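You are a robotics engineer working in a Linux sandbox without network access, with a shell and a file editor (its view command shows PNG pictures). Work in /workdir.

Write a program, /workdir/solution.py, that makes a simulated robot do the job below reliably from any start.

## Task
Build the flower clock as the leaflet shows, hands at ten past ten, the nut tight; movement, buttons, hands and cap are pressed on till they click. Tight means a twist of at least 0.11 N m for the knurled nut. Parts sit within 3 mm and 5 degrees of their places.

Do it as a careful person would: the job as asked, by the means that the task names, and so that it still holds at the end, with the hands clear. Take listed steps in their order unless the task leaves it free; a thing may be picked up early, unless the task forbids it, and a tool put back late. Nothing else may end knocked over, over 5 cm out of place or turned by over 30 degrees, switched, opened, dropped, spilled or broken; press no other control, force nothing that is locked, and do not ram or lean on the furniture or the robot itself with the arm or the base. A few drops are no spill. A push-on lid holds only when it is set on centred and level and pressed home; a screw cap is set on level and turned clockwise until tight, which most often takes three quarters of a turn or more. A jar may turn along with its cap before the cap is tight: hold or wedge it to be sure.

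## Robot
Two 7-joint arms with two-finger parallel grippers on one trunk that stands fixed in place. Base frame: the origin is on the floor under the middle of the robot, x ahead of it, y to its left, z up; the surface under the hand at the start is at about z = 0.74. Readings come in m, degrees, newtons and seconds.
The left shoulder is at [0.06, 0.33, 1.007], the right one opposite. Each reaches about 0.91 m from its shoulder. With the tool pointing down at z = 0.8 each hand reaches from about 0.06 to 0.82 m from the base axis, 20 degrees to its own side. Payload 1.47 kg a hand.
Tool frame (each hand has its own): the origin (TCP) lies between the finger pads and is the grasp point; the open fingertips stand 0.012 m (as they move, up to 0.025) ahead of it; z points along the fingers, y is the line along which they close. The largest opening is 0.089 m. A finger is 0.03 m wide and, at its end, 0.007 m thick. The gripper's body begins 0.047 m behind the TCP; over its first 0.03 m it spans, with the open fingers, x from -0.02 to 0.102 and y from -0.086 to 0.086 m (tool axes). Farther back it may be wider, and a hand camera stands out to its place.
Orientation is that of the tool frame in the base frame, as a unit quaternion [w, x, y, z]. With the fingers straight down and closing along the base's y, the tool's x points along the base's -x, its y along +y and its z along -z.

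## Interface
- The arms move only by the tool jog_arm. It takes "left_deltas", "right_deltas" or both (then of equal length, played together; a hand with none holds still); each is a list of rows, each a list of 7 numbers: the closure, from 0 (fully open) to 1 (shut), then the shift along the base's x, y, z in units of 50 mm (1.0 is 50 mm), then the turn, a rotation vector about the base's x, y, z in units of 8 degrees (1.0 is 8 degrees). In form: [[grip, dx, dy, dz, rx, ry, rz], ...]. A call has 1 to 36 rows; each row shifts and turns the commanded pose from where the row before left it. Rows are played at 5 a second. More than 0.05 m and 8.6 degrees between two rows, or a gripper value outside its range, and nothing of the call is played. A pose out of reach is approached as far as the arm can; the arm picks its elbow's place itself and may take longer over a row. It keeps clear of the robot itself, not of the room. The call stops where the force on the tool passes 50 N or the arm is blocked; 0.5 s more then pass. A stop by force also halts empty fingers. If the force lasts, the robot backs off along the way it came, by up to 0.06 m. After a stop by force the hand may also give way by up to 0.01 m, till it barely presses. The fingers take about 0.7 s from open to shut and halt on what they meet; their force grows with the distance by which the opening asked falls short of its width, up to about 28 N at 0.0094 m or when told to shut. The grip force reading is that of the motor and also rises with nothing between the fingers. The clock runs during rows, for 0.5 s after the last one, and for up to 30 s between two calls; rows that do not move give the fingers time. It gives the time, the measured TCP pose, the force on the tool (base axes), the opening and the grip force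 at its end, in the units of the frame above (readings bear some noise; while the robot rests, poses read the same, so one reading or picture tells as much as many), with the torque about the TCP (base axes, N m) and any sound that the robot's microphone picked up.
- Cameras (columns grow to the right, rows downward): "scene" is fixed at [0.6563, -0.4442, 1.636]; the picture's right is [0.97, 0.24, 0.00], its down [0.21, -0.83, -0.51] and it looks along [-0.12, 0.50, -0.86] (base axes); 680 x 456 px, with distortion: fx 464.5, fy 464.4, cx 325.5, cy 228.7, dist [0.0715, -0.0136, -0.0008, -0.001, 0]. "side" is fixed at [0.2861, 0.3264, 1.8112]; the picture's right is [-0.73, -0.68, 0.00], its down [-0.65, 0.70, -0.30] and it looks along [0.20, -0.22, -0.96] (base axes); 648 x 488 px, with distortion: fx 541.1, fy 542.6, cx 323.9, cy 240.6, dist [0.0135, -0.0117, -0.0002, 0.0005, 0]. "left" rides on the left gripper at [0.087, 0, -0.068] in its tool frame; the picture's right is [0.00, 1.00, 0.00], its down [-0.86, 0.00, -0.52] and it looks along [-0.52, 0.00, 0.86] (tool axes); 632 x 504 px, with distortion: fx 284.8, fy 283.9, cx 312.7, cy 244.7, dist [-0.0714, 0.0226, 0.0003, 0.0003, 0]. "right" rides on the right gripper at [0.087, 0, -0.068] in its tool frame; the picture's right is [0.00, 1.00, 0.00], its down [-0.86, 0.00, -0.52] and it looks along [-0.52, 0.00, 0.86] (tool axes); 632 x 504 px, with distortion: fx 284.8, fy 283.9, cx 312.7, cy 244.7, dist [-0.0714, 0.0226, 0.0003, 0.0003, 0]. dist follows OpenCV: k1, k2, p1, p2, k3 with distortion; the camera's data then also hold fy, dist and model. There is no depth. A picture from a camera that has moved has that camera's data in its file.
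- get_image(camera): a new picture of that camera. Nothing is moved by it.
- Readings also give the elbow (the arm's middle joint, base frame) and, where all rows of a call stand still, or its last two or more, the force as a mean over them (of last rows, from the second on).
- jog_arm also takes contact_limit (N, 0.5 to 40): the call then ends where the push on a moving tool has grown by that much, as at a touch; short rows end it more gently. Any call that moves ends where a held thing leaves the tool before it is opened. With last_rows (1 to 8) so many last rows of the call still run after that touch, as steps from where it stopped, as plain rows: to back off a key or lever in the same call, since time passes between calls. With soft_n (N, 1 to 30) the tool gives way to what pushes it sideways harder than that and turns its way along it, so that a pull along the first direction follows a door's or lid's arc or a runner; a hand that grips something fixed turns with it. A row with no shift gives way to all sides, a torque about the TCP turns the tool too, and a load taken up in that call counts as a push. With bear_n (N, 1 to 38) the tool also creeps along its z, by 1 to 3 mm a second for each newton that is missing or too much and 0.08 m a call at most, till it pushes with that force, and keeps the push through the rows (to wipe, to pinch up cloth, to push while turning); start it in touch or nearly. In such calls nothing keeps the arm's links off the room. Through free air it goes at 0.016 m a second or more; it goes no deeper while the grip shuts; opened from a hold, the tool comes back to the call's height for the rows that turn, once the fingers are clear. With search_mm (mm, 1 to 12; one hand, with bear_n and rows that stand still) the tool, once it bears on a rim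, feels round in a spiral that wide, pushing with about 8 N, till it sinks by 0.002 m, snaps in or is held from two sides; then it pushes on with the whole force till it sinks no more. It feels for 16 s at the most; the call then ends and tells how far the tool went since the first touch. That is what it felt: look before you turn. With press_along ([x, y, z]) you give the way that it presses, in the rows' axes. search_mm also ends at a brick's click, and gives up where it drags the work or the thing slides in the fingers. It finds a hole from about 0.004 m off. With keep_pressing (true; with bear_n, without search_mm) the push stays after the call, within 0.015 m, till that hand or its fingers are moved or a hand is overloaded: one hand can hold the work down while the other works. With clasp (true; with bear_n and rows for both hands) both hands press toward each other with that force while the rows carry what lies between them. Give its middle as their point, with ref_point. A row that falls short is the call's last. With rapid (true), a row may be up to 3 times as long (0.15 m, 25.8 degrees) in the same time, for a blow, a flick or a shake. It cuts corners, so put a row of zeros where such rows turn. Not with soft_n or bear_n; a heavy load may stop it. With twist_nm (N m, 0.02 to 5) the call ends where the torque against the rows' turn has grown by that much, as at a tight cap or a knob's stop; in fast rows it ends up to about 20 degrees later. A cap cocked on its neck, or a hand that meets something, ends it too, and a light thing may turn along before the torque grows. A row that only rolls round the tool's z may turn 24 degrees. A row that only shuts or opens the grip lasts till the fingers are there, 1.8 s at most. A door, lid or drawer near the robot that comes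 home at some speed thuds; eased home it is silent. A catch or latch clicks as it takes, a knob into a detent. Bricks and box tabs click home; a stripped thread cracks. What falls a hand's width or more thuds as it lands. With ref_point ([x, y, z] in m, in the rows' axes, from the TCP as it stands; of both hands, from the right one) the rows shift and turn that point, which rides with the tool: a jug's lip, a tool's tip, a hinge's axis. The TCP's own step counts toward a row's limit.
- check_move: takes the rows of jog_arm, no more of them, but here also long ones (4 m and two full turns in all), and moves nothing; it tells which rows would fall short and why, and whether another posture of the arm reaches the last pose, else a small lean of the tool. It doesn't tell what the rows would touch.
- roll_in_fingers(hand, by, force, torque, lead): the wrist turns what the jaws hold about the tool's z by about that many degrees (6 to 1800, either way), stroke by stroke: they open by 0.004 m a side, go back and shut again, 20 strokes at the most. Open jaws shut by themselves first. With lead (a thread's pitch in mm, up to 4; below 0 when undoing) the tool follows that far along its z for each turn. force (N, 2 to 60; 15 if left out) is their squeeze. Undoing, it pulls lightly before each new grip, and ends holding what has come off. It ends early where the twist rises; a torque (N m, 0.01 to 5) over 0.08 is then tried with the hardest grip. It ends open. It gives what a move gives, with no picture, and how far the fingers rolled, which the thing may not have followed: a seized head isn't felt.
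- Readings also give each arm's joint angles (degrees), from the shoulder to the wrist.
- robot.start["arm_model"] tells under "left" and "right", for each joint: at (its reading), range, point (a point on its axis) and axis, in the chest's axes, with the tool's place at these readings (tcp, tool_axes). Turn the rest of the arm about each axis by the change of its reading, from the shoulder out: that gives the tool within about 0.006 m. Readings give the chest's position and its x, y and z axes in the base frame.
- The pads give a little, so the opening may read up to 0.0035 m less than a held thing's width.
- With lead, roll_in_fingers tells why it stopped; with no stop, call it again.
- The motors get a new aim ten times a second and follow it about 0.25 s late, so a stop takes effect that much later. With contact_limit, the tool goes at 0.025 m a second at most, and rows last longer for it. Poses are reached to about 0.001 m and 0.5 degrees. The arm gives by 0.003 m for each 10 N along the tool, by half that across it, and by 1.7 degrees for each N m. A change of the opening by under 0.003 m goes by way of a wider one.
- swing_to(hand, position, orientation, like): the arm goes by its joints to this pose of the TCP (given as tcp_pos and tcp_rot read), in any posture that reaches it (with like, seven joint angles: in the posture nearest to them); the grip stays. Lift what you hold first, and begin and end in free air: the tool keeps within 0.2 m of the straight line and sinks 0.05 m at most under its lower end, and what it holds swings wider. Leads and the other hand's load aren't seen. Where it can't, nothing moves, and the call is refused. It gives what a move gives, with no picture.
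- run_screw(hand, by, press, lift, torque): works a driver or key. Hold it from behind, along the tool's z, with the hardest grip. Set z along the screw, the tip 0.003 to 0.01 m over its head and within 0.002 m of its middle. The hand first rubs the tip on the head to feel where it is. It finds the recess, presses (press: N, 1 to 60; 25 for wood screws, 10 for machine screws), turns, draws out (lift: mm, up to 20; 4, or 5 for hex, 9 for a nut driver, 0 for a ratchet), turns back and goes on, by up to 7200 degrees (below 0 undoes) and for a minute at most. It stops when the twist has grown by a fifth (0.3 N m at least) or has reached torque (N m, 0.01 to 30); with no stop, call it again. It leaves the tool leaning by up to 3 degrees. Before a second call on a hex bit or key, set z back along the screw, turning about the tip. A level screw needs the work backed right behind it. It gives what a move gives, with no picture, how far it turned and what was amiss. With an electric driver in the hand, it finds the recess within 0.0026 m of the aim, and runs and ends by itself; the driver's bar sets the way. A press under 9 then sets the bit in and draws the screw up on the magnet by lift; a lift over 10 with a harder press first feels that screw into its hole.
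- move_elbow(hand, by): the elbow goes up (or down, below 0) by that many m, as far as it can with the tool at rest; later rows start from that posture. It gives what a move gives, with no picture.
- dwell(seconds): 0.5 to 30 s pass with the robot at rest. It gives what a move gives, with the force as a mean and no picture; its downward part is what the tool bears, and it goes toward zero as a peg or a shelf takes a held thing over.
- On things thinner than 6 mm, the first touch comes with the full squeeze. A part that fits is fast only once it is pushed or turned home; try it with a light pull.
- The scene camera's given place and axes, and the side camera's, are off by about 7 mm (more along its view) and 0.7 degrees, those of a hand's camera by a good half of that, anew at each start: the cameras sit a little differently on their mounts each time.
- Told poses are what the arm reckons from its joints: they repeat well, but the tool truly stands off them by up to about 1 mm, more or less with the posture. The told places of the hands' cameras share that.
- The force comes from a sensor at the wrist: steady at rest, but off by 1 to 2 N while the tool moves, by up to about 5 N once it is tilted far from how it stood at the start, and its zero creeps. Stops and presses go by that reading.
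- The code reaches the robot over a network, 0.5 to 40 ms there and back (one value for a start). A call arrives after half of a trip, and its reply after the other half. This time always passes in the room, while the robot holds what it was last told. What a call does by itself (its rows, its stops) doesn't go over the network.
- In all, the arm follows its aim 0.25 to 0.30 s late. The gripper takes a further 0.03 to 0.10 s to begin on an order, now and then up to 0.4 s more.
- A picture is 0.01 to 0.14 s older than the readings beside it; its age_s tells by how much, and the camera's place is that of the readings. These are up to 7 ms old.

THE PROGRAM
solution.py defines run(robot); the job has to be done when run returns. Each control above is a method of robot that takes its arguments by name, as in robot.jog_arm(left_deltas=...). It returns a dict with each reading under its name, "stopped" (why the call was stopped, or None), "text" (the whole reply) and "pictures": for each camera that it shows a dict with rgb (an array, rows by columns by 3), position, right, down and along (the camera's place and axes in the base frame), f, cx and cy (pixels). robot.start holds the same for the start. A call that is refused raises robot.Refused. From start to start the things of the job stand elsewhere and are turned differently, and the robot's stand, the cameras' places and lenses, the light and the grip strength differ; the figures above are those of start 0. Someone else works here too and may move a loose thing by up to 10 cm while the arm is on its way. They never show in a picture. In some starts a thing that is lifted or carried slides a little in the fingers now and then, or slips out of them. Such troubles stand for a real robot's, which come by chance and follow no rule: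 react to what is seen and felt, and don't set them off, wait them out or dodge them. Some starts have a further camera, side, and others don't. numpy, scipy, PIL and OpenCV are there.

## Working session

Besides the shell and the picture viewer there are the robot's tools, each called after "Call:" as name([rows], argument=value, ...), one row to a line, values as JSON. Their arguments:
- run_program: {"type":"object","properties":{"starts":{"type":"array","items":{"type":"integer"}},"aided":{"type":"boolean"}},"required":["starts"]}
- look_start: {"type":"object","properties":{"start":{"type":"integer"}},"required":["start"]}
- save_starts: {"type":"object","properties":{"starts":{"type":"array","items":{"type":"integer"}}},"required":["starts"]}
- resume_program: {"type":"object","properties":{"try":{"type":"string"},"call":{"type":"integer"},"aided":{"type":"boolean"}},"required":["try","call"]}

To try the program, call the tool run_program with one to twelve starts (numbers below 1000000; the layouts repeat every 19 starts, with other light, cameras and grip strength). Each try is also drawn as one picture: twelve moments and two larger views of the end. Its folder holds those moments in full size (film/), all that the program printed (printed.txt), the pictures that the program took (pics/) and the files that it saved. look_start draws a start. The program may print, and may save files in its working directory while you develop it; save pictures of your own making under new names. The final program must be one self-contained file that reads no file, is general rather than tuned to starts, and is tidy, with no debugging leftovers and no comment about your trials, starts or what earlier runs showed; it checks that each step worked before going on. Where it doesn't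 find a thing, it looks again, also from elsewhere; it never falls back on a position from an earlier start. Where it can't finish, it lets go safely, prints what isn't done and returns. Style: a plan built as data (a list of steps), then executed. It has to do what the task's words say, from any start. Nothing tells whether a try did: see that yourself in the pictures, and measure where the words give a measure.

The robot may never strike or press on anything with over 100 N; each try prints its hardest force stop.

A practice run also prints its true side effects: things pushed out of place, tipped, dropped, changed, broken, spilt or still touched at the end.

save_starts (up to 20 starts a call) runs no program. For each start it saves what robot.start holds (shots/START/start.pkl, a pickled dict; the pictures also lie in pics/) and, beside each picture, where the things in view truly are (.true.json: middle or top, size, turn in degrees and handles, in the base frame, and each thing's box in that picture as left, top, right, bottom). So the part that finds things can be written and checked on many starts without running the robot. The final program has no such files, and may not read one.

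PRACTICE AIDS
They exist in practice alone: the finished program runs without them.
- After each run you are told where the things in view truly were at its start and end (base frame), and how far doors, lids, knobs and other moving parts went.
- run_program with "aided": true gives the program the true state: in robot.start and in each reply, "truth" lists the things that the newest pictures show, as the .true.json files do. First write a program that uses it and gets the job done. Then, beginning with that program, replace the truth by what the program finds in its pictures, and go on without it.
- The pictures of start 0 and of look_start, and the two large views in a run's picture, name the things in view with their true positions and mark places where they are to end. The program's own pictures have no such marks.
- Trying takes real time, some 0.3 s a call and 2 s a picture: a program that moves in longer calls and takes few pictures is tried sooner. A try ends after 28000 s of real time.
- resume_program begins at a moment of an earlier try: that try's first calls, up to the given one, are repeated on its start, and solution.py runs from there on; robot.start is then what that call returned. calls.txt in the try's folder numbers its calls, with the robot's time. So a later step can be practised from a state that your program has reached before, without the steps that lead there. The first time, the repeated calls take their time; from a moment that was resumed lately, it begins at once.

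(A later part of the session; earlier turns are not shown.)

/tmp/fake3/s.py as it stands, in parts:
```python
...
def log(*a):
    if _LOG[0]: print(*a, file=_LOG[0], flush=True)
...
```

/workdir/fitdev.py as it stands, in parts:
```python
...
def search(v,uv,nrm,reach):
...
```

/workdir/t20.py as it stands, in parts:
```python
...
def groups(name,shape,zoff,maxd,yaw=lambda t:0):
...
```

View /workdir/v/a.png

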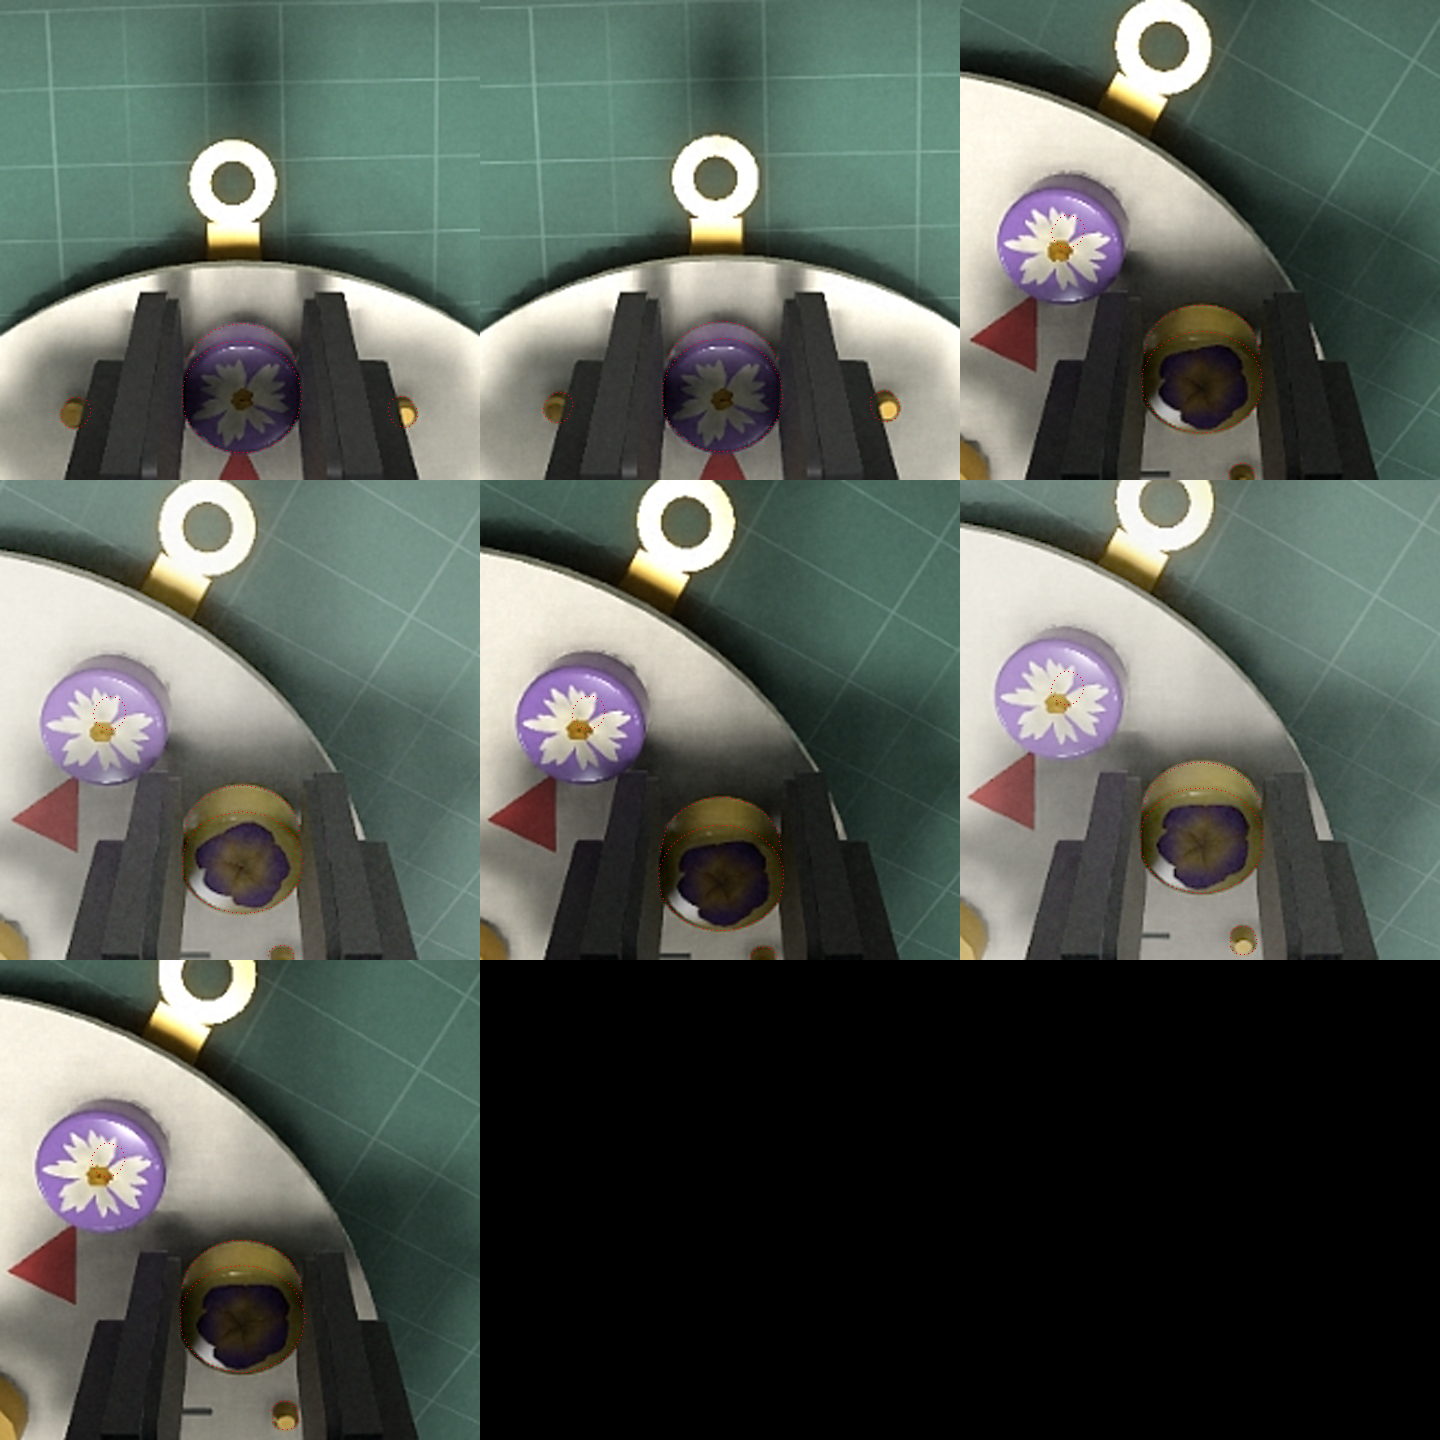

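```bash
cd /workdir && cat > t31.py <<'E'
import re,glob,sys
for f in sorted(glob.glob(f'runs/{sys.argv[1]}_*/log.txt')):
    out=[];g=None;z=None;step=''
    for l in open(f):
        if l.startswith('==='): step=l.split()[2]
        m=re.search(r'-> \(\S+ \S+ (\S+)\) F',l)
        if 'see_load' in l and 'world' in l: inh=re.search(r'\((\S+) \S+ (\S+)\) y\S+ t(\S+) world.* t(\S+) \[',l).groups(); fresh=True
        if l.startswith('   gap') and fresh: g=float(l.split(':')[1].split()[0]); z0=z; fresh=False
        if m:
            z=float(m.group(1))
            if int(step or 0)>4 and ('settles.feel' in l or 'press.feel' in l or 'snap' in l or 'lower.wiggle ' in l):
                w='s' if 'settles' in l else 'p' if 'press.feel' in l else 'w' if 'wiggle' in l else 'o'
                tag=f'{step}[L{180-float(inh[2]):.0f} t{inh[3]}]'
                if not out or out[-1][0]!=step: out.append((step,[tag]))
                out[-1][1].append(f'{w}{g+z-z0:.1f}'+'!'*l.count('snap')+'P'*l.count('pop'))
    print(f.split('/')[1],' | '.join(' '.join(o[1]) for o in out))
E
python t31.py '01[79]'
```

```text
017_start0 
017_start1 5[L0 t0.3] s-0.3! | 6[L0 t0.6] s0.2! | 7[L4 t0.2] s-1.1! | 8[L12 t0.5] s0.1! | 9[L0 t0.4] s-0.2! | 10[L0 t0.2] s-0.1! | 11[L0 t0.3] s-0.1! | 12[L0 t0.5] s-0.5! | 13[L0 t0.1] s0.6! | 14[L0 t0.1] s0.1! | 15[L0 t0.1] s0.7!
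017_start2 5[L0 t0.8] s0.3! | 6[L0 t0.8] s-0.5! | 7[L1 t0.7] s1.0 p1.0 p1.0 p0.5 s-0.1! | 8[L3 t0.5] s1.4! | 9[L3 t0.5] s1.1! | 10[L0 t0.3] s-0.1! | 11[L0 t0.4] s0.2! | 12[L0 t0.8] s-0.0! | 13[L0 t0.4] s0.2!
017_start4 
019_start0 5[L0 t0.4] s1.2! | 6[L0 t0.6] s0.1! | 7[L0 t0.3] s0.2! | 8[L0 t0.4] s0.7! | 9[L0 t0.8] s-0.3! | 10[L0 t0.6] s-0.6! | 11[L0 t0.4] s-0.3! | 12[L0 t0.5] s0.3! | 13[L0 t0.4] s3.4 w1.5 s-0.3! | 14[L0 t0.4] s-0.4! | 15[L12 t0.1] s-0.3! | 16[L0 t0.2] s-0.4! | 17[L0 t0.4] s-0.4! | 18[L0 t0.5] s6.6 w6.4 s6.5 s6.8 w6.6 s6.7 s7.0 w5.3 s1.5! | 19[L0 t0.4] s4.0 w3.9 s3.9 s4.0 w2.2 s0.6 p0.6 p-0.5!
019_start2 
019_start3 5[L24 t0.1] s0.8! | 6[L12 t0.1] s1.2 p0.7 p0.6 p0.7 s1.6 p1.3 p0.8 p0.7 s7.1 w6.0 s3.2 p3.2 p3.2 p3.2 s0.4 p0.4 p0.4 p0.4 o3.1! | 7[L0 t0.3] s2.5 w1.4 s0.2! | 8[L0 t0.3] s0.0! | 9[L0 t0.3] s0.1! | 10[L0 t0.2] s-0.1! | 11[L0 t0.2] s0.3! | 12[L0 t0.4] s0.3! | 13[L0 t0.3] s0.6! | 14[L0 t0.4] s0.5! | 15[L24 t0.2] s-0.1! | 16[L0 t0.5] s0.7! | 17[L0 t0.3] s-0.3! | 18[L4 t0.6] s0.1!
019_start5 5[L0 t0.4] s-0.4! | 6[L0 t0.5] s-0.7! | 7[L0 t0.1] s2.1 p2.0 p2.0 p1.9 s5.0 w3.0 s1.8 p1.8 p1.7 p0.3! | 8[L24 t0.5] s0.1! | 9[L0 t0.3] s-0.8! | 10[L0 t0.4] s-0.7!
```

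```bash
cd /workdir; ls; wc -l src/*.py
```

```text
L
__pycache__
build.py
dev.py
dims.py
dv.py
ed.py
fake.py
fitdev.py
geo.py
lab.py
mont.py
pics
runs
shots
solution.py
src
start0
t1.py
t10.py
t11.py
t12.py
t13.py
t14.py
t15.py
t16.py
t17.py
t18.py
t19.py
t2.py
t20.py
t21.py
t22.py
t23.py
t24.py
t25.py
t26.py
t27.py
t28.py
t29.py
t3.py
t30.py
t31.py
t32.py
t4.py
t5.py
t6.py
t7.py
t8.py
t9.py
v
  104 src/a_head.py
  211 src/b_view.py
  137 src/c_parts.py
   73 src/d_gripper.py
  297 src/e_scene.py
  196 src/f_arm.py
  138 src/g_planner.py
  498 src/h_builder.py
   48 src/i_plan.py
  117 src/z_dev.py
 1819 total
```

```bash
cd /workdir; cat src/a_head.py src/f_arm.py
```

```text
"""Builds the flower clock: movement, washers, dial, nut, twelve buttons, two hands and the cap.

Every part is found with the hand cameras by fitting its known shape to the edges in the pictures.
The job is a list of steps (make_plan); each step is carried out, checked and, if need be, repeated.
Lengths are in metres, angles in degrees, forces in newtons.
"""
import copy
import itertools
import re
from dataclasses import dataclass, replace
from functools import cached_property

import cv2
import numpy as np
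from scipy.spatial.transform import Rotation

MM = 0.001
UP = np.array([0.0, 0.0, 1.0])


# ---------------------------------------------------------------- geometry

def unit(v):
    v = np.asarray(v, float)
    return v / max(np.linalg.norm(v), 1e-12)


def wrap(angle):
    return (angle + 180.0) % 360.0 - 180.0


def heading(angle):
    return np.array([np.cos(np.radians(angle)), np.sin(np.radians(angle)), 0.0])


def azimuth(v):
    return float(np.degrees(np.arctan2(v[1], v[0])))


def flat(v):
    return float(np.hypot(v[0], v[1]))


def turn(rotation_vector):
    return cv2.Rodrigues(np.radians(np.asarray(rotation_vector, float)))[0]


def turn_of(matrix):
    return Rotation.from_matrix(matrix).as_rotvec(degrees=True)


class Pose:
    """A rigid frame: origin p, axes in the columns of R."""

    def __init__(self, p=(0, 0, 0), R=None):
        self.p = np.array(p, float)
        self.R = np.eye(3) if R is None else np.array(R, float)

    @classmethod
    def level(cls, p, yaw=0.0):
        return cls(p, turn(UP * yaw))

    def __call__(self, points):
        return np.asarray(points, float) @ self.R.T + self.p

    def __mul__(self, other):
        return Pose(self(other.p), self.R @ other.R)

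    def inverse(self):
        return Pose(-self.R.T @ self.p, self.R.T)

    def shifted(self, by):
        return Pose(self.p + by, self.R)

    def nudged(self, step):
        """Shifted by step[:3] and turned about its origin by step[3:], both in the outer axes."""
        return Pose(self.p + step[:3], turn(step[3:]) @ self.R)

    def levelled(self):
        """Set upright by the shortest turn."""
        return Pose(self.p, turn(unit(np.cross(self.R[:, 2], UP)) * self.tilt) @ self.R)

    @property
    def yaw(self):
        return azimuth(self.R[:, 0])

    @property
    def tilt(self):
        return float(np.degrees(np.arccos(np.clip(self.R[2, 2], -1, 1))))


def circle(radius, z=0.0, centre=(0, 0), count=72):
    a = np.linspace(0, 2 * np.pi, count, endpoint=False)
    return np.c_[centre[0] + radius * np.cos(a), centre[1] + radius * np.sin(a), np.full(count, z)]


def lathe(profile, centre=(0, 0), count=72):
    """Points of a round body; profile lists (radius, height) in mm."""
    return np.vstack([circle(r * MM, z * MM, centre, count) for r, z in profile])


def box(xs, ys, zs):
    """Corners of a box whose bounds are given in mm."""
    return np.array([(x, y, z) for x in xs for y in ys for z in zs]) * MM


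# ---------------------------------------------------------------- the arms

ROW_SHIFT, ROW_TURN = 50 * MM, 8.0
WRIST_BEHIND_TCP = 0.247
GIVE = 0.55 * MM            # how far the tool yields upward for each newton
OUTWARD_DRIFT = 0.22        # pressed down, it would slide away from the shoulder by this share of the way
LONGEST_REACH = 0.718       # from the shoulder to the wrist
POSTURE = [-26.6, -32.3, 0, 140.9, 0, 71.4]     # at the waiting place, with the elbow straight up


class Trouble(Exception):
    """Something went wrong that another attempt may mend."""


@dataclass
class Load:
    """A part in the fingers; its pose is in the tool's frame."""
    kind: Kind
    grip: Grip
    pose: Pose


def tool_yaw(tool):
    return azimuth(tool.R[:, 1]) - 90


class Arm:
    """One arm with its gripper and camera. Its pose is kept in the frame in which its camera is told."""

    def __init__(self, robot, hand):
        self.robot, self.hand = robot, hand
        self.side = 1 if hand == "left" else -1
        self.shoulder = np.array([0.06, 0.33 * self.side, 1.007])
        self.home = np.array([0.34, 0.47 * self.side, 1.0])
        self.bias, self.correction = np.zeros(3), None
        self.opening, self.load, self.sounds = OPEN, None, []
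        self.free_push = self.free_twist = 0.0
        self.read(robot.start)

    def read(self, reply):
        w, x, y, z = reply[self.hand + "_tcp_rot"]
        self.pose = Pose(self.bias + reply[self.hand + "_tcp_pos"], Rotation.from_quat([x, y, z, w]).as_matrix())
        self.width = max(reply[self.hand + "_gripper_width"], 0.0)
        self.squeeze = reply[self.hand + "_grasp_force"]
        self.push = reply[self.hand + "_wrist_force"][2]
        self.twist = reply[self.hand + "_ft_torque"][2]
        self.roll = reply[self.hand + "_joint angles"][6]
        self.elbow = reply[self.hand + "_elbow"] - self.shoulder
        self.stopped = reply.get("stopped")
        self.sounds += re.findall("snap|pop", str(reply.get("heard")))

    def look(self):
        view = HandView(self.robot.get_image(camera=self.hand)["pictures"][self.hand], self.width, self.correction)
        self.bias += 0.4 * (view.tool.p - self.pose.p)
        self.pose = view.tool
        return view

    def holds(self):
        return abs(self.width - self.load.grip.width) < 3 * MM and self.squeeze > 0.8

    @property
    def clicked(self):
        return self.sounds[-1:] == ["snap"]

    def rows(self, shift=(0, 0, 0), rotation=(0, 0, 0), step=40 * MM, turn_step=8.4):
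        count = int(np.ceil(max(np.linalg.norm(shift) / step, np.linalg.norm(rotation) / turn_step, 1)))
        row = np.r_[1 - self.opening / OPEN, np.array(shift) / ROW_SHIFT / count, np.array(rotation) / ROW_TURN / count]
        return [row.tolist()] * count

    def rows_between(self, start, goal, step=40 * MM):
        return self.rows(goal.p - start.p, turn_of(goal.R @ start.R.T), step)

    def play(self, rows, **limits):
        """Plays rows; tells whether one of the limits ended them."""
        for first in range(0, len(rows), 36):
            self.read(self.robot.jog_arm(**{self.hand + "_deltas": rows[first:first + 36]}, **limits))
            if self.load and not self.holds():
                self.load = None
                raise Trouble("the part slipped out of the fingers")
            if self.stopped and not limits:
                raise Trouble(self.stopped)
            if self.stopped:
                return True
        return False

    def rest(self, count=3):
        self.play(self.rows() * count)

    def move(self, goal, step=20 * MM):
        self.play(self.rows_between(self.pose, goal, step) + self.rows())

    def shift(self, by, step=20 * MM):
        self.play(self.rows(by, step=step) + self.rows())

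    def feel(self, by, limit=2.0, step=2 * MM, aside=None):
        """Moves, after a small step aside, till the tool meets something; tells whether it did."""
        rows = [] if aside is None else self.rows(aside, step=step)
        return self.play(rows + self.rows(by, step=step) + self.rows(), contact_limit=limit)

    def wiggle(self, radius, force):
        """Circles while bearing on what is below, so that the load finds its hole; ends where it is held sideways."""
        self.shift(self.downward * GIVE * force)
        spiral = [heading(angle) * radius * (0.4 + angle / 1200) for angle in range(0, 721, 45)]
        steps = np.diff([np.zeros(3), *spiral, np.zeros(3)], axis=0)
        self.play([self.rows(step)[0] for step in steps], contact_limit=force + 2)

    def caught(self):
        """Tells by a light pull whether the load is fast to something; if so, the pull is undone."""
        self.ease()
        self.play(self.rows(UP * 3 * MM) + self.rows() * 3)
        caught = self.push < self.free_push - 1.3
        if caught:
            self.shift(-UP * 3 * MM)
        return caught

    def open_to(self, opening):
        self.opening, self.load = min(opening, OPEN), None
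        self.play(self.rows())

    def close_on(self, load):
        self.opening = load.grip.width - 2.5 * MM if load.grip.gentle else 0.0
        self.free_twist = self.twist
        self.play(self.rows())
        self.load = load
        if not self.holds():
            self.load = None
            raise Trouble("the fingers did not close on the part")

    @property
    def downward(self):
        """The way to move for a push straight down."""
        return -UP - OUTWARD_DRIFT * heading(azimuth(self.pose.p - self.shoulder))

    def ease(self):
        """Backs off till the tool hardly presses."""
        for _ in range(3):
            if self.push - self.free_push < 1.2:
                break
            self.shift(-self.downward * 0.9 * GIVE * (self.push - self.free_push))

    def wrist(self, tool):
        return tool.p - WRIST_BEHIND_TCP * tool.R[:, 2] - self.shoulder

    def roll_at(self, tool):
        """The last joint's angle at a pose, with the elbow straight up."""
        return wrap(180 + self.side * (tool_yaw(tool) - azimuth(self.wrist(tool))))

    def upright_at(self, point, roll):
        """The tool pointing straight down at a point, with the last joint at roll."""
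        return Pose(point, pointing_down(azimuth(point - self.shoulder) + self.side * (roll - 180)))

    def spin_to(self, goal):
        """The turn about the vertical that leads to a goal within the last joint's range."""
        roll = self.roll + wrap(self.roll_at(self.pose) - self.roll)
        return self.side * (self.roll_at(goal) - roll) + wrap(azimuth(self.wrist(goal)) - azimuth(self.wrist(self.pose)))

    def strain(self, tool):
        """A cost for being near the end of the arm's reach or of the last joint's range, or across the body."""
        lifted = tool.shifted(UP * max(NOMINAL_MAT_HEIGHT + 94 * MM - tool.p[2], 0))
        reach, roll, across = np.linalg.norm(self.wrist(lifted)), abs(self.roll_at(tool)), -self.side * tool.p[1]
        if reach > LONGEST_REACH or roll > 152 or across > 0.27:
            return np.inf
        return max(reach - 0.68, 0) / 0.008 + max(roll - 115, 0) / 5 + max(across - 0.12, 0) / 0.02

    @property
    def askew(self):
        """Whether the elbow has drifted far to one side."""
        return abs(self.elbow @ heading(azimuth(self.wrist(self.pose)) + 90)) > 0.11

    def travel(self, way_out, way_in):
        """Goes through two lists of poses, between which the tool turns; tells whether it arrived."""
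        spin = self.spin_to(way_in[-1])
        start, end = way_out[-1], way_in[0]
        rest = turn_of(turn(-UP * spin) @ end.R @ start.R.T)
        between = [Pose(start.p + share * (end.p - start.p), turn(UP * spin * share) @ turn(rest * share) @ start.R)
                   for share in np.linspace(0, 1, int(abs(spin) / 100) + 2)[1:-1]]
        path, rows = [self.pose, *way_out, *between, *way_in], []
        for a, b in zip(path, path[1:]):
            if np.linalg.norm(b.p - a.p) > 0.1 * MM or not np.allclose(a.R, b.R):
                lifting = b is way_out[0]
                rows += self.rows_between(a, b, 20 * MM if lifting else 40 * MM) + self.rows() * lifting
        self.play(rows + self.rows())
        self.free_push, miss = self.push, way_in[-1].inverse() * self.pose
        return np.linalg.norm(miss.p) < 6 * MM and np.linalg.norm(turn_of(miss.R)) < 4

    def swing_home(self, roll=0.0):
        """Rises, goes to its waiting place and takes its usual posture there, with the last joint at roll."""
        high = self.pose.shifted(UP * max(0.95 - self.pose.p[2], 0))
        swing = azimuth(self.home - self.shoulder) - azimuth(high.p - self.shoulder)
        aside = Pose(self.home, turn(UP * swing) @ high.R)
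        self.play(self.rows_between(self.pose, high) + self.rows_between(high, aside))
        x, y, z, w = Rotation.from_matrix(self.upright_at(self.home, roll).R).as_quat().tolist()
        self.read(self.robot.swing_to(hand=self.hand, position=self.home.tolist(), orientation=[w, x, y, z],
                                      like=POSTURE + [float(roll)]))
```

```bash
cd /workdir; cat src/g_planner.py src/i_plan.py src/z_dev.py build.py
```

```text
# ---------------------------------------------------------------- choosing grasps and placings

TRAVEL_HEIGHT = 68 * MM     # of the fingertips and their load over the mat
GRIPPER_BODY = np.vstack([box((-22, 22), (-86, -60, -30, 0, 30, 60, 86), (-47,)), box((60, 102), (-24, 0, 24), (-47,)),
                          box((-38, 38, 80, 117), (-40, 0, 40), (-77,))]
                         + [circle(55 * MM, -z * MM, count=12) for z in (110, 170, 250)])


def finger_points(width, play):
    """Points on the fingers while they open and close on a width: first the tips, then higher up."""
    inner, outer = width / 2 / MM, (width / 2 + play) / MM
    spans = (inner + 1, inner + 6, outer + 6)
    points = np.vstack([box((-12, -6, 0, 6, 12), spans, (0,)), box((-17, 17), spans, (-4, -22)),
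                        box((-9, 0, 9), (outer + 12.8,), (-13,)), box((-17, 0, 17), (outer + 19,), (-38,))])
    return np.vstack([points, points * (1, -1, 1)]) + (0, 0, tip_reach(width))


@dataclass
class Grasp:
    arm: Arm
    load: Load
    tool: Pose
    play: float
    on_ground: bool             # its height is set by what lies under the fingertips


class Planner:
    """Weighs poses of the tool against the scene, in which one thing may be left out."""

    def __init__(self, scene, without=None, tight=False):
        self.scene, self.tight = scene, tight
        self.heights = scene.heights(without)
        self.near, self.wide, self.far = (cv2.dilate(self.heights, disc(size)) for size in (1 if tight else 3, 7, 9))

    def sinking(self, tool, fingers, clearance=0.0):
        """How far the tool must rise to be clear, and a cost for how narrowly it is clear then."""
        fingers, body = tool(fingers), tool(GRIPPER_BODY)
        under = cells(fingers)
        rise = max((self.near[under] - fingers[:, 2]).max() + clearance, (self.far[cells(body)] - body[:, 2]).max() + 3 * MM, 0)
        return rise, np.clip((self.wide[under] - fingers[:, 2] - rise) / MM, 0, 6).max()

    def grasps(self, arm, thing, grip):
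        """The ways in which an arm can take a grip on a thing, with their costs."""
        play = min(grip.play, 3 * MM) if self.tight else grip.play
        fingers, pose, sites = finger_points(grip.width, play), thing.pose, grip.sites
        axes, floor = pose.R, grip.floor
        if thing.kind.round and not thing.upright:
            axes, floor = np.eye(3), None
            if pose.tilt < 165:
                sites = [(sites[0][0], azimuth(pose.R[:, 2]) + flip) for flip in (0, 180)]
        for (site, yaw), lean, offset in itertools.product(sites, grip.leans, grip.offsets):
            R = axes @ pointing_down(yaw, lean)
            tool = Pose(pose(site) - R @ (offset * MM, 0, tip_reach(grip.width) - grip.bite), R)
            strain = arm.strain(tool)
            if strain == np.inf:
                continue
            rise, narrow = self.sinking(tool, fingers, grip.clearance)
            if floor is not None:
                rise = max(rise, floor + grip.clearance - (pose.inverse() * tool)(fingers)[:, 2].min())
            bite = grip.bite - rise * np.cos(np.radians(lean))
            along = offset * MM - rise * np.sin(np.radians(lean))
            if bite >= grip.least_bite and abs(along) < 11 * MM:
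                tool = tool.shifted(UP * rise)
                cost = (strain + narrow + 6 * (grip.bite - bite) / (grip.bite - grip.least_bite) + abs(along) / (3 * MM)
                        + max(lean / 6, -lean / 4) + abs(arm.spin_to(tool)) / 50)
                yield cost, Grasp(arm, Load(thing.kind, grip, tool.inverse() * pose), tool, play, rise > 0)

    def fittings(self, arm, load, seat):
        """The poses on the clock that the arm can give its load at a seat, with their costs."""
        fingers = finger_points(load.grip.width, 3.5 * MM)
        for yaw in range(0, 360 if load.kind.round else 1, 15):
            target = seat * Pose.level((0, 0, 0), yaw)
            tool = self.scene.clock.pose * target * load.pose.inverse()
            rise, narrow = self.sinking(tool.shifted(UP * 3 * MM), fingers)
            if rise < 0.5 * MM:
                yield arm.strain(tool) + narrow, tool, target

    @cached_property
    def free_spot(self):
        """A bare place on the mat that both arms reach."""
        bare = (abs(self.heights - self.scene.mat_height) < 0.5 * MM).astype(np.uint8)
        room = cv2.distanceTransform(bare, cv2.DIST_L2, 5) * CELL
        reach = np.hypot(GRID[..., 0] - 0.06, abs(GRID[..., 1]) + 0.33)
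        merit = np.minimum(room, 65 * MM) - 0.3 * np.maximum(reach - 0.65, 0) - 0.01 * reach
        return GRID[np.unravel_index(merit.argmax(), merit.shape)] + UP * self.scene.mat_height

    def set_downs(self, arm, load):
        """Poses of the tool that leave its load at the free spot, upright or else on its side, with their costs."""
        kind, fingers = load.kind, finger_points(load.grip.width, 4 * MM)
        if kind is DIAL:
            for yaw in range(0, 360, 15):
                tool = self.scene.board * DIAL_STAND * Pose.level((0, 0, 0), yaw) * load.pose.inverse()
                yield arm.strain(tool), tool
            return
        for lean, yaw in itertools.product(LEANS + (60,), range(0, 360, 20)):
            R = pointing_down(yaw, lean)
            part = Thing(kind, Pose((0, 0, 0), R) * load.pose)
            if part.pose.tilt > (108 if kind.tumbles else 20):
                continue
            tipping = part.pose.tilt / 5 if part.pose.tilt < 42 else 20 + abs(part.pose.tilt - 85) / 3
            lowest = min(solid[:, 2].min() for solid in part.body)
            tool = Pose(self.free_spot - (*part.middle[:2], lowest), R)
            drop, narrow = self.sinking(tool, fingers)
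            if drop < 8 * MM:
                yield arm.strain(tool) + tipping + drop / MM + narrow + abs(lean) / 15, tool.shifted(UP * drop)

    def best_grasp(self, arms, thing, seat, surcharge):
        """The cheapest grasp that lets an arm fit the thing at a seat or, failing that, bring it to the free spot."""
        kind = thing.kind
        options = [(cost + surcharge(grasp) + 18 * (grip is kind.carry), grasp)
                   for grip in [kind.grip] * thing.upright + [kind.carry]
                   for arm in arms for cost, grasp in self.grasps(arm, thing, grip)]
        best, best_cost, endings = None, np.inf, {}
        for cost, grasp in sorted(options, key=lambda option: option[0]):
            if cost >= best_cost:
                break
            arm, load = grasp.arm, grasp.load
            key = (arm, load.grip, *np.round(load.pose.p / MM), *np.round(load.pose.R[:, 2 if kind.round else 0], 1))
            if key not in endings:
                ways = self.fittings(arm, load, seat) if load.grip is kind.grip else self.set_downs(arm, load)
                endings[key] = min((way[0] for way in ways), default=np.inf)
            if cost + endings[key] < best_cost:
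                best, best_cost = grasp, cost + endings[key]
        return best

    def viewpoints(self, arm, thing, grasp):
        """Poses of the tool from which the camera has a clear sight of a thing, with their costs."""
        fingers, top = finger_points(grasp.load.grip.width, grasp.play), thing.middle + UP * thing.kind.height / 2
        others = [Pose(grasp.tool.p, pointing_down(yaw, lean)) for yaw in range(0, 360, 30) for lean in (0, 24, 48)]
        for option, extra in itertools.product([grasp.tool] + others, (0, 50 * MM, 110 * MM)):
            tool = Pose((*option.p[:2], self.scene.mat_height + TRAVEL_HEIGHT + 26 * MM + extra), option.R)
            sight = top + np.linspace(0, 0.5, 40)[:, None] * (tool(CAMERA_MOUNT.p) - top)
            blocked = np.clip((self.near[cells(sight)] - sight[:, 2]).max() / MM, 0, 10)
            if self.sinking(tool, fingers)[0] == 0:
                turned = np.linalg.norm(turn_of(option.R @ grasp.tool.R.T))
                yield 0.3 * arm.strain(tool) + 2 * blocked + turned / 25 + extra / (25 * MM), tool


# ---------------------------------------------------------------- the plan

@dataclass
class Step:
    """One part to be fitted. Seats are given on the case until the dial is on, and on the dial after that."""
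    name: str
    kind: Kind
    seat: Pose
    entry: float                # the height over the seat at which the part starts onto its close fit
    fasten: object              # the builder's method that makes it fast
    force: float = 0.0
    touch: float = 2.0          # the force at which lowering it ends
    rest: float = 0.0           # the height over the seat at which it then stands


def make_plan():
    """The steps of the leaflet, in its order."""
    def on_shaft(height, hour=0.0):
        return Pose.level(UP * height * MM, -30 * hour)

    buttons = [Step(f"{BUTTONS[hour % 4].name} at {hour or 12}", BUTTONS[hour % 4], Pose(on_dial(hour, PEG_CIRCLE)),
                    3.7 * MM, Builder.press, force=10, touch=4) for hour in range(12)]
    return [
        Step("movement", MOVEMENT, on_shaft(9), 4.4 * MM, Builder.press, force=20, touch=3),
        Step("rubber washer", RUBBER_WASHER, on_shaft(23.1), 15.2 * MM, Builder.lay),
        Step("dial", DIAL, on_shaft(32), 19.8 * MM, Builder.lay, touch=2.5),
        Step("brass washer", BRASS_WASHER, on_shaft(0), 6.3 * MM, Builder.lay),
        Step("nut", NUT, on_shaft(1.8), 4.5 * MM, Builder.screw, force=8, rest=4.5 * MM),
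        *buttons,
        Step("hour hand", HOUR_HAND, on_shaft(11, 10 + 10 / 60), 5 * MM, Builder.press, force=10, touch=3),
        Step("minute hand", MINUTE_HAND, on_shaft(16, 10 / 5), 5.5 * MM, Builder.press, force=10, touch=3),
        Step("cap", CAP, on_shaft(22), 5 * MM, Builder.press, force=10, touch=7),
    ]


def run(robot):
    plan = make_plan()
    builder = Builder(robot, plan)
    try:
        builder.survey()
        while plan and builder.carry_out(plan[0]):
            plan.pop(0)
    except (Trouble, robot.Refused) as trouble:
        print(trouble)
    builder.withdraw()
    print("Not done: " + ", ".join(step.name for step in plan) if plan else "The clock is built.")


# ================================================================ DEV ONLY
import pickle, io, zlib, base64, time, traceback, functools, sys
np.set_printoptions(precision=2, suppress=True, linewidth=250)
_ALLK = [DIAL, CASE, MOVEMENT, RUBBER_WASHER, BRASS_WASHER, NUT, CAP, HOUR_HAND, MINUTE_HAND] + BUTTONS
_IDS = {}
for _k in _ALLK:
    _IDS['K' + _k.name] = _k
    for _a in ('grip', 'carry'):
        if getattr(_k, _a): _IDS[_a + _k.name] = getattr(_k, _a)
_BYID = {id(v): k for k, v in _IDS.items()}
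_CLS = {n: globals()[n] for n in ('Builder', 'Arm', 'Scene', 'Thing', 'Pose', 'Load', 'Grasp', 'Kind', 'Grip')}
class _P(pickle.Pickler):
    light = False
    def persistent_id(s, o):
        if isinstance(o, Tap): return 'robot'
        if isinstance(o, type) and o.__name__ in _CLS: return 'C' + o.__name__
        if s.light and isinstance(o, np.ndarray) and o.size > 100000: return 'big'
        return _BYID.get(id(o))
class _U(pickle.Unpickler):
    robot = big = None
    def persistent_load(s, k): return s.robot if k == 'robot' else s.big if k == 'big' else _CLS[k[1:]] if k[0] == 'C' else _IDS[k]
def dumps(o, light=False):
    f = io.BytesIO(); p = _P(f); p.light = light; p.dump(o); return zlib.compress(f.getvalue())
def loads(b, robot=None, big=None):
    u = _U(io.BytesIO(zlib.decompress(b))); u.robot = robot; u.big = big; return u.load()
_LOG = [None]
def log(*a):
    if _LOG[0]: print(*a, file=_LOG[0], flush=True)
def mm(p): return '(' + ' '.join(f'{x * 1000:.1f}' for x in p) + ')'
def ps(p): return f'{mm(p.p)} y{p.yaw:.1f} t{p.tilt:.1f}'
def where():
    f, out = sys._getframe(2), []
    while f:
        if f.f_code.co_name not in ('_co', 'play', 'call', 'wrapped', 'run', 'carry_out', '<module>') and f.f_globals is globals(): out.append(f.f_code.co_name)
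        f = f.f_back
    return '.'.join(out[::-1][-4:])
class Tap:
    def __init__(s, robot, calls=0):
        s.r, s.start, s.Refused, s.calls, s.builder, s.t, s.pics = robot, robot.start, robot.Refused, calls, None, 0, 0
    def __getattr__(s, name):
        def call(**k):
            if name == 'get_image' and s.builder: open(f'look{s.calls + 1}.z', 'wb').write(dumps(s.builder, True))
            s.calls += 1
            try: r = getattr(s.r, name)(**k)
            except s.Refused as e:
                log(s.calls, name, 'REFUSED', e); raise
            h = k.get('hand') or k.get('camera') or ('left' if 'left_deltas' in k else 'right')
            s.t = r.get('time', s.t); s.pics += name == 'get_image'
            rows = np.array(k.get(h + '_deltas', np.zeros((0, 7))))
            what = f'{len(rows)}r d{mm(rows[:, 1:4].sum(0) * .05)} a{np.linalg.norm(rows[:, 4:].sum(0)) * 8:.0f}' if len(rows) else f'{name} #{s.pics}'
            lim = {a: round(b, 2) if isinstance(b, float) else b for a, b in k.items() if not a.endswith('deltas') and name == 'jog_arm'}
            if name == 'get_image': log(s.calls, h[0], where(), what)
            else:
                log(f"{s.calls} {s.t:.0f}s {h[0]} {where()} {what} {lim or ''} -> {mm(r[h + '_tcp_pos'])} F{r[h + '_wrist_force']} Tz{r[h + '_ft_torque'][2]} w{r[h + '_gripper_width'] * 1000:.1f} g{r[h + '_grasp_force']} q{r[h + '_joint angles'][2]:.0f},{r[h + '_joint angles'][4]:.0f},{r[h + '_joint angles'][6]:.0f}", str(r.get('stopped') or '')[:60], r.get('heard') or '')
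            return r
        return call
def spy(cls, name, tell):
    if not hasattr(cls, name): return
    f = getattr(cls, name)
    @functools.wraps(f)
    def wrapped(s, *a, **k):
        t = time.process_time()
        try: r = f(s, *a, **k)
        except Trouble as e:
            log(f'   {name}: TROUBLE {e}'); raise
        try: log(f'   {name} {time.process_time() - t:.1f}s:', tell(s, r, *a, **k))
        except Exception as e: log(f'   {name} (tell failed {e!r})')
        return r
    setattr(cls, name, wrapped)
_LASTFIT = [None]
_fit_init = Fit.__init__
def _fi(s, *a, **k):
    _fit_init(s, *a, **k); _LASTFIT[0] = s
Fit.__init__ = _fi
def lf(): f = _LASTFIT[0]; return f'[sup {f.support:.2f} n{f.count} b{f.bloom:.2f}]'
def th(t): return t and f'{t.kind.name} {ps(t.pose)} s{t.score:.2f}'
def gs(g): return f'{g.arm.hand} {"grip" if g.load.grip is g.load.kind.grip else "CARRY"} {mm(g.tool.p)} yaw {wrap(tool_yaw(g.tool)):.0f} lean {180 - g.tool.tilt:.0f} in{mm(g.load.pose.p)} ground {g.on_ground} play {g.play}'
spy(Builder, 'see_clock', lambda s, r, *a, **k: f'{r} {ps(s.scene.clock.pose)} {lf()}')
spy(Builder, 'see_load', lambda s, r, v: f'{ps(s.arm.load.pose)} world {ps(v.tool * s.arm.load.pose)} {lf()}')
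spy(Builder, 'seen_at', lambda s, r, v, st, h: f'{th(r)} miss {ps((s.scene.clock.pose * st.seat).inverse() * r.pose)} {lf()}')
spy(Builder, 'inspect', lambda s, r, t: f'{th(t)} -> {th(r)}')
spy(Builder, 'plan_grasp', lambda s, r, t, *a: f'{th(t)}: {gs(r[1])}')
spy(Builder, 'calibrate', lambda s, r, arm, t: f'{th(t)} corr {mm(arm.correction.p)} {turn_of(arm.correction.R)}')
spy(Builder, 'survey', lambda s, r: f'board {ps(s.scene.board)} leaflet {ps(s.scene.leaflet)} clock {ps(s.scene.clock.pose)}\n' + '\n'.join('      ' + th(t) for t in s.scene.things))
spy(Builder, 'gap', lambda s, r, t: f'{r * 1000:.1f} off {mm((s.arm.pose * s.arm.load.pose).p - (s.scene.clock.pose * t).p)}')
spy(Scene, 'locate_board', lambda s, r, *a: f'{ps(s.board)} {lf()}')
RESUME = None
UNTIL = 99
_carry = Builder.carry_out
def _co(s, step):
    tap = s.left.robot; i = [p.name for p in make_plan()].index(step.name)
    if i >= UNTIL: return False
    open(f'step{i}.z', 'wb').write(dumps((s, tap.calls, i)))
    log(f'=== step {i} {step.name} after call {tap.calls}'); t, c = tap.t, tap.calls
    r = _carry(s, step)
    _TIMES.append(f'{i}:{tap.t - t:.0f}' + ('' if r else '!'))
    return r
Builder.carry_out = _co
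_TIMES = []
_run, _plan, _binit, _survey = run, make_plan, Builder.__init__, Builder.survey
def run(robot):
    global make_plan
    import os
    _LOG[0] = open('log.txt', 'w'); tap = Tap(robot); t0 = time.time(); first = [0]
    def init(s, robot, plan):
        _binit(s, robot, plan); tap.builder = s
        if RESUME:
            b, tap.calls, i = loads(base64.b64decode(RESUME), tap)
            s.__dict__.update(b.__dict__); del plan[:i]
    Builder.__init__ = init
    if RESUME: Builder.survey = lambda s: None
    try: _run(tap)
    except Exception:
        print(traceback.format_exc()[-1200:]); log(traceback.format_exc())
    print(f'sim {tap.t:.0f}s real {time.time() - t0:.0f}s cpu {time.process_time():.0f}s calls {tap.calls} pics {tap.pics}', ' '.join(_TIMES))
"""python build.py [final] [until=N] [resume=runs/xxx:step]"""
import sys,glob,base64,zlib,re
a=dict(x.split('=') if '=' in x else (x,1) for x in sys.argv[1:])
src=''.join(open(f).read() for f in sorted(glob.glob('/workdir/src/[a-y]_*.py')))
if 'final' not in a:
    d=open('/workdir/src/z_dev.py').read()
    if 'until' in a: d=d.replace('UNTIL = 99','UNTIL = '+a['until'])
    if 'resume' in a:
        r,s=a['resume'].split(':'); 
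        f=[f for f in (f'{r}/st/step{s}.z',f'{r}/step{s}.z') if glob.glob(f)][0]
        d=d.replace('RESUME = None','RESUME = '+repr(base64.b64encode(open(f,'rb').read())))
        print([l for l in open(r+'/log.txt') if l.startswith(f'=== step {s} ')])
    src+=d
compile(src,'solution.py','exec'); open(a.get('out','/workdir/solution.py'),'w').write(src); print(len(src.splitlines()),'lines')
```

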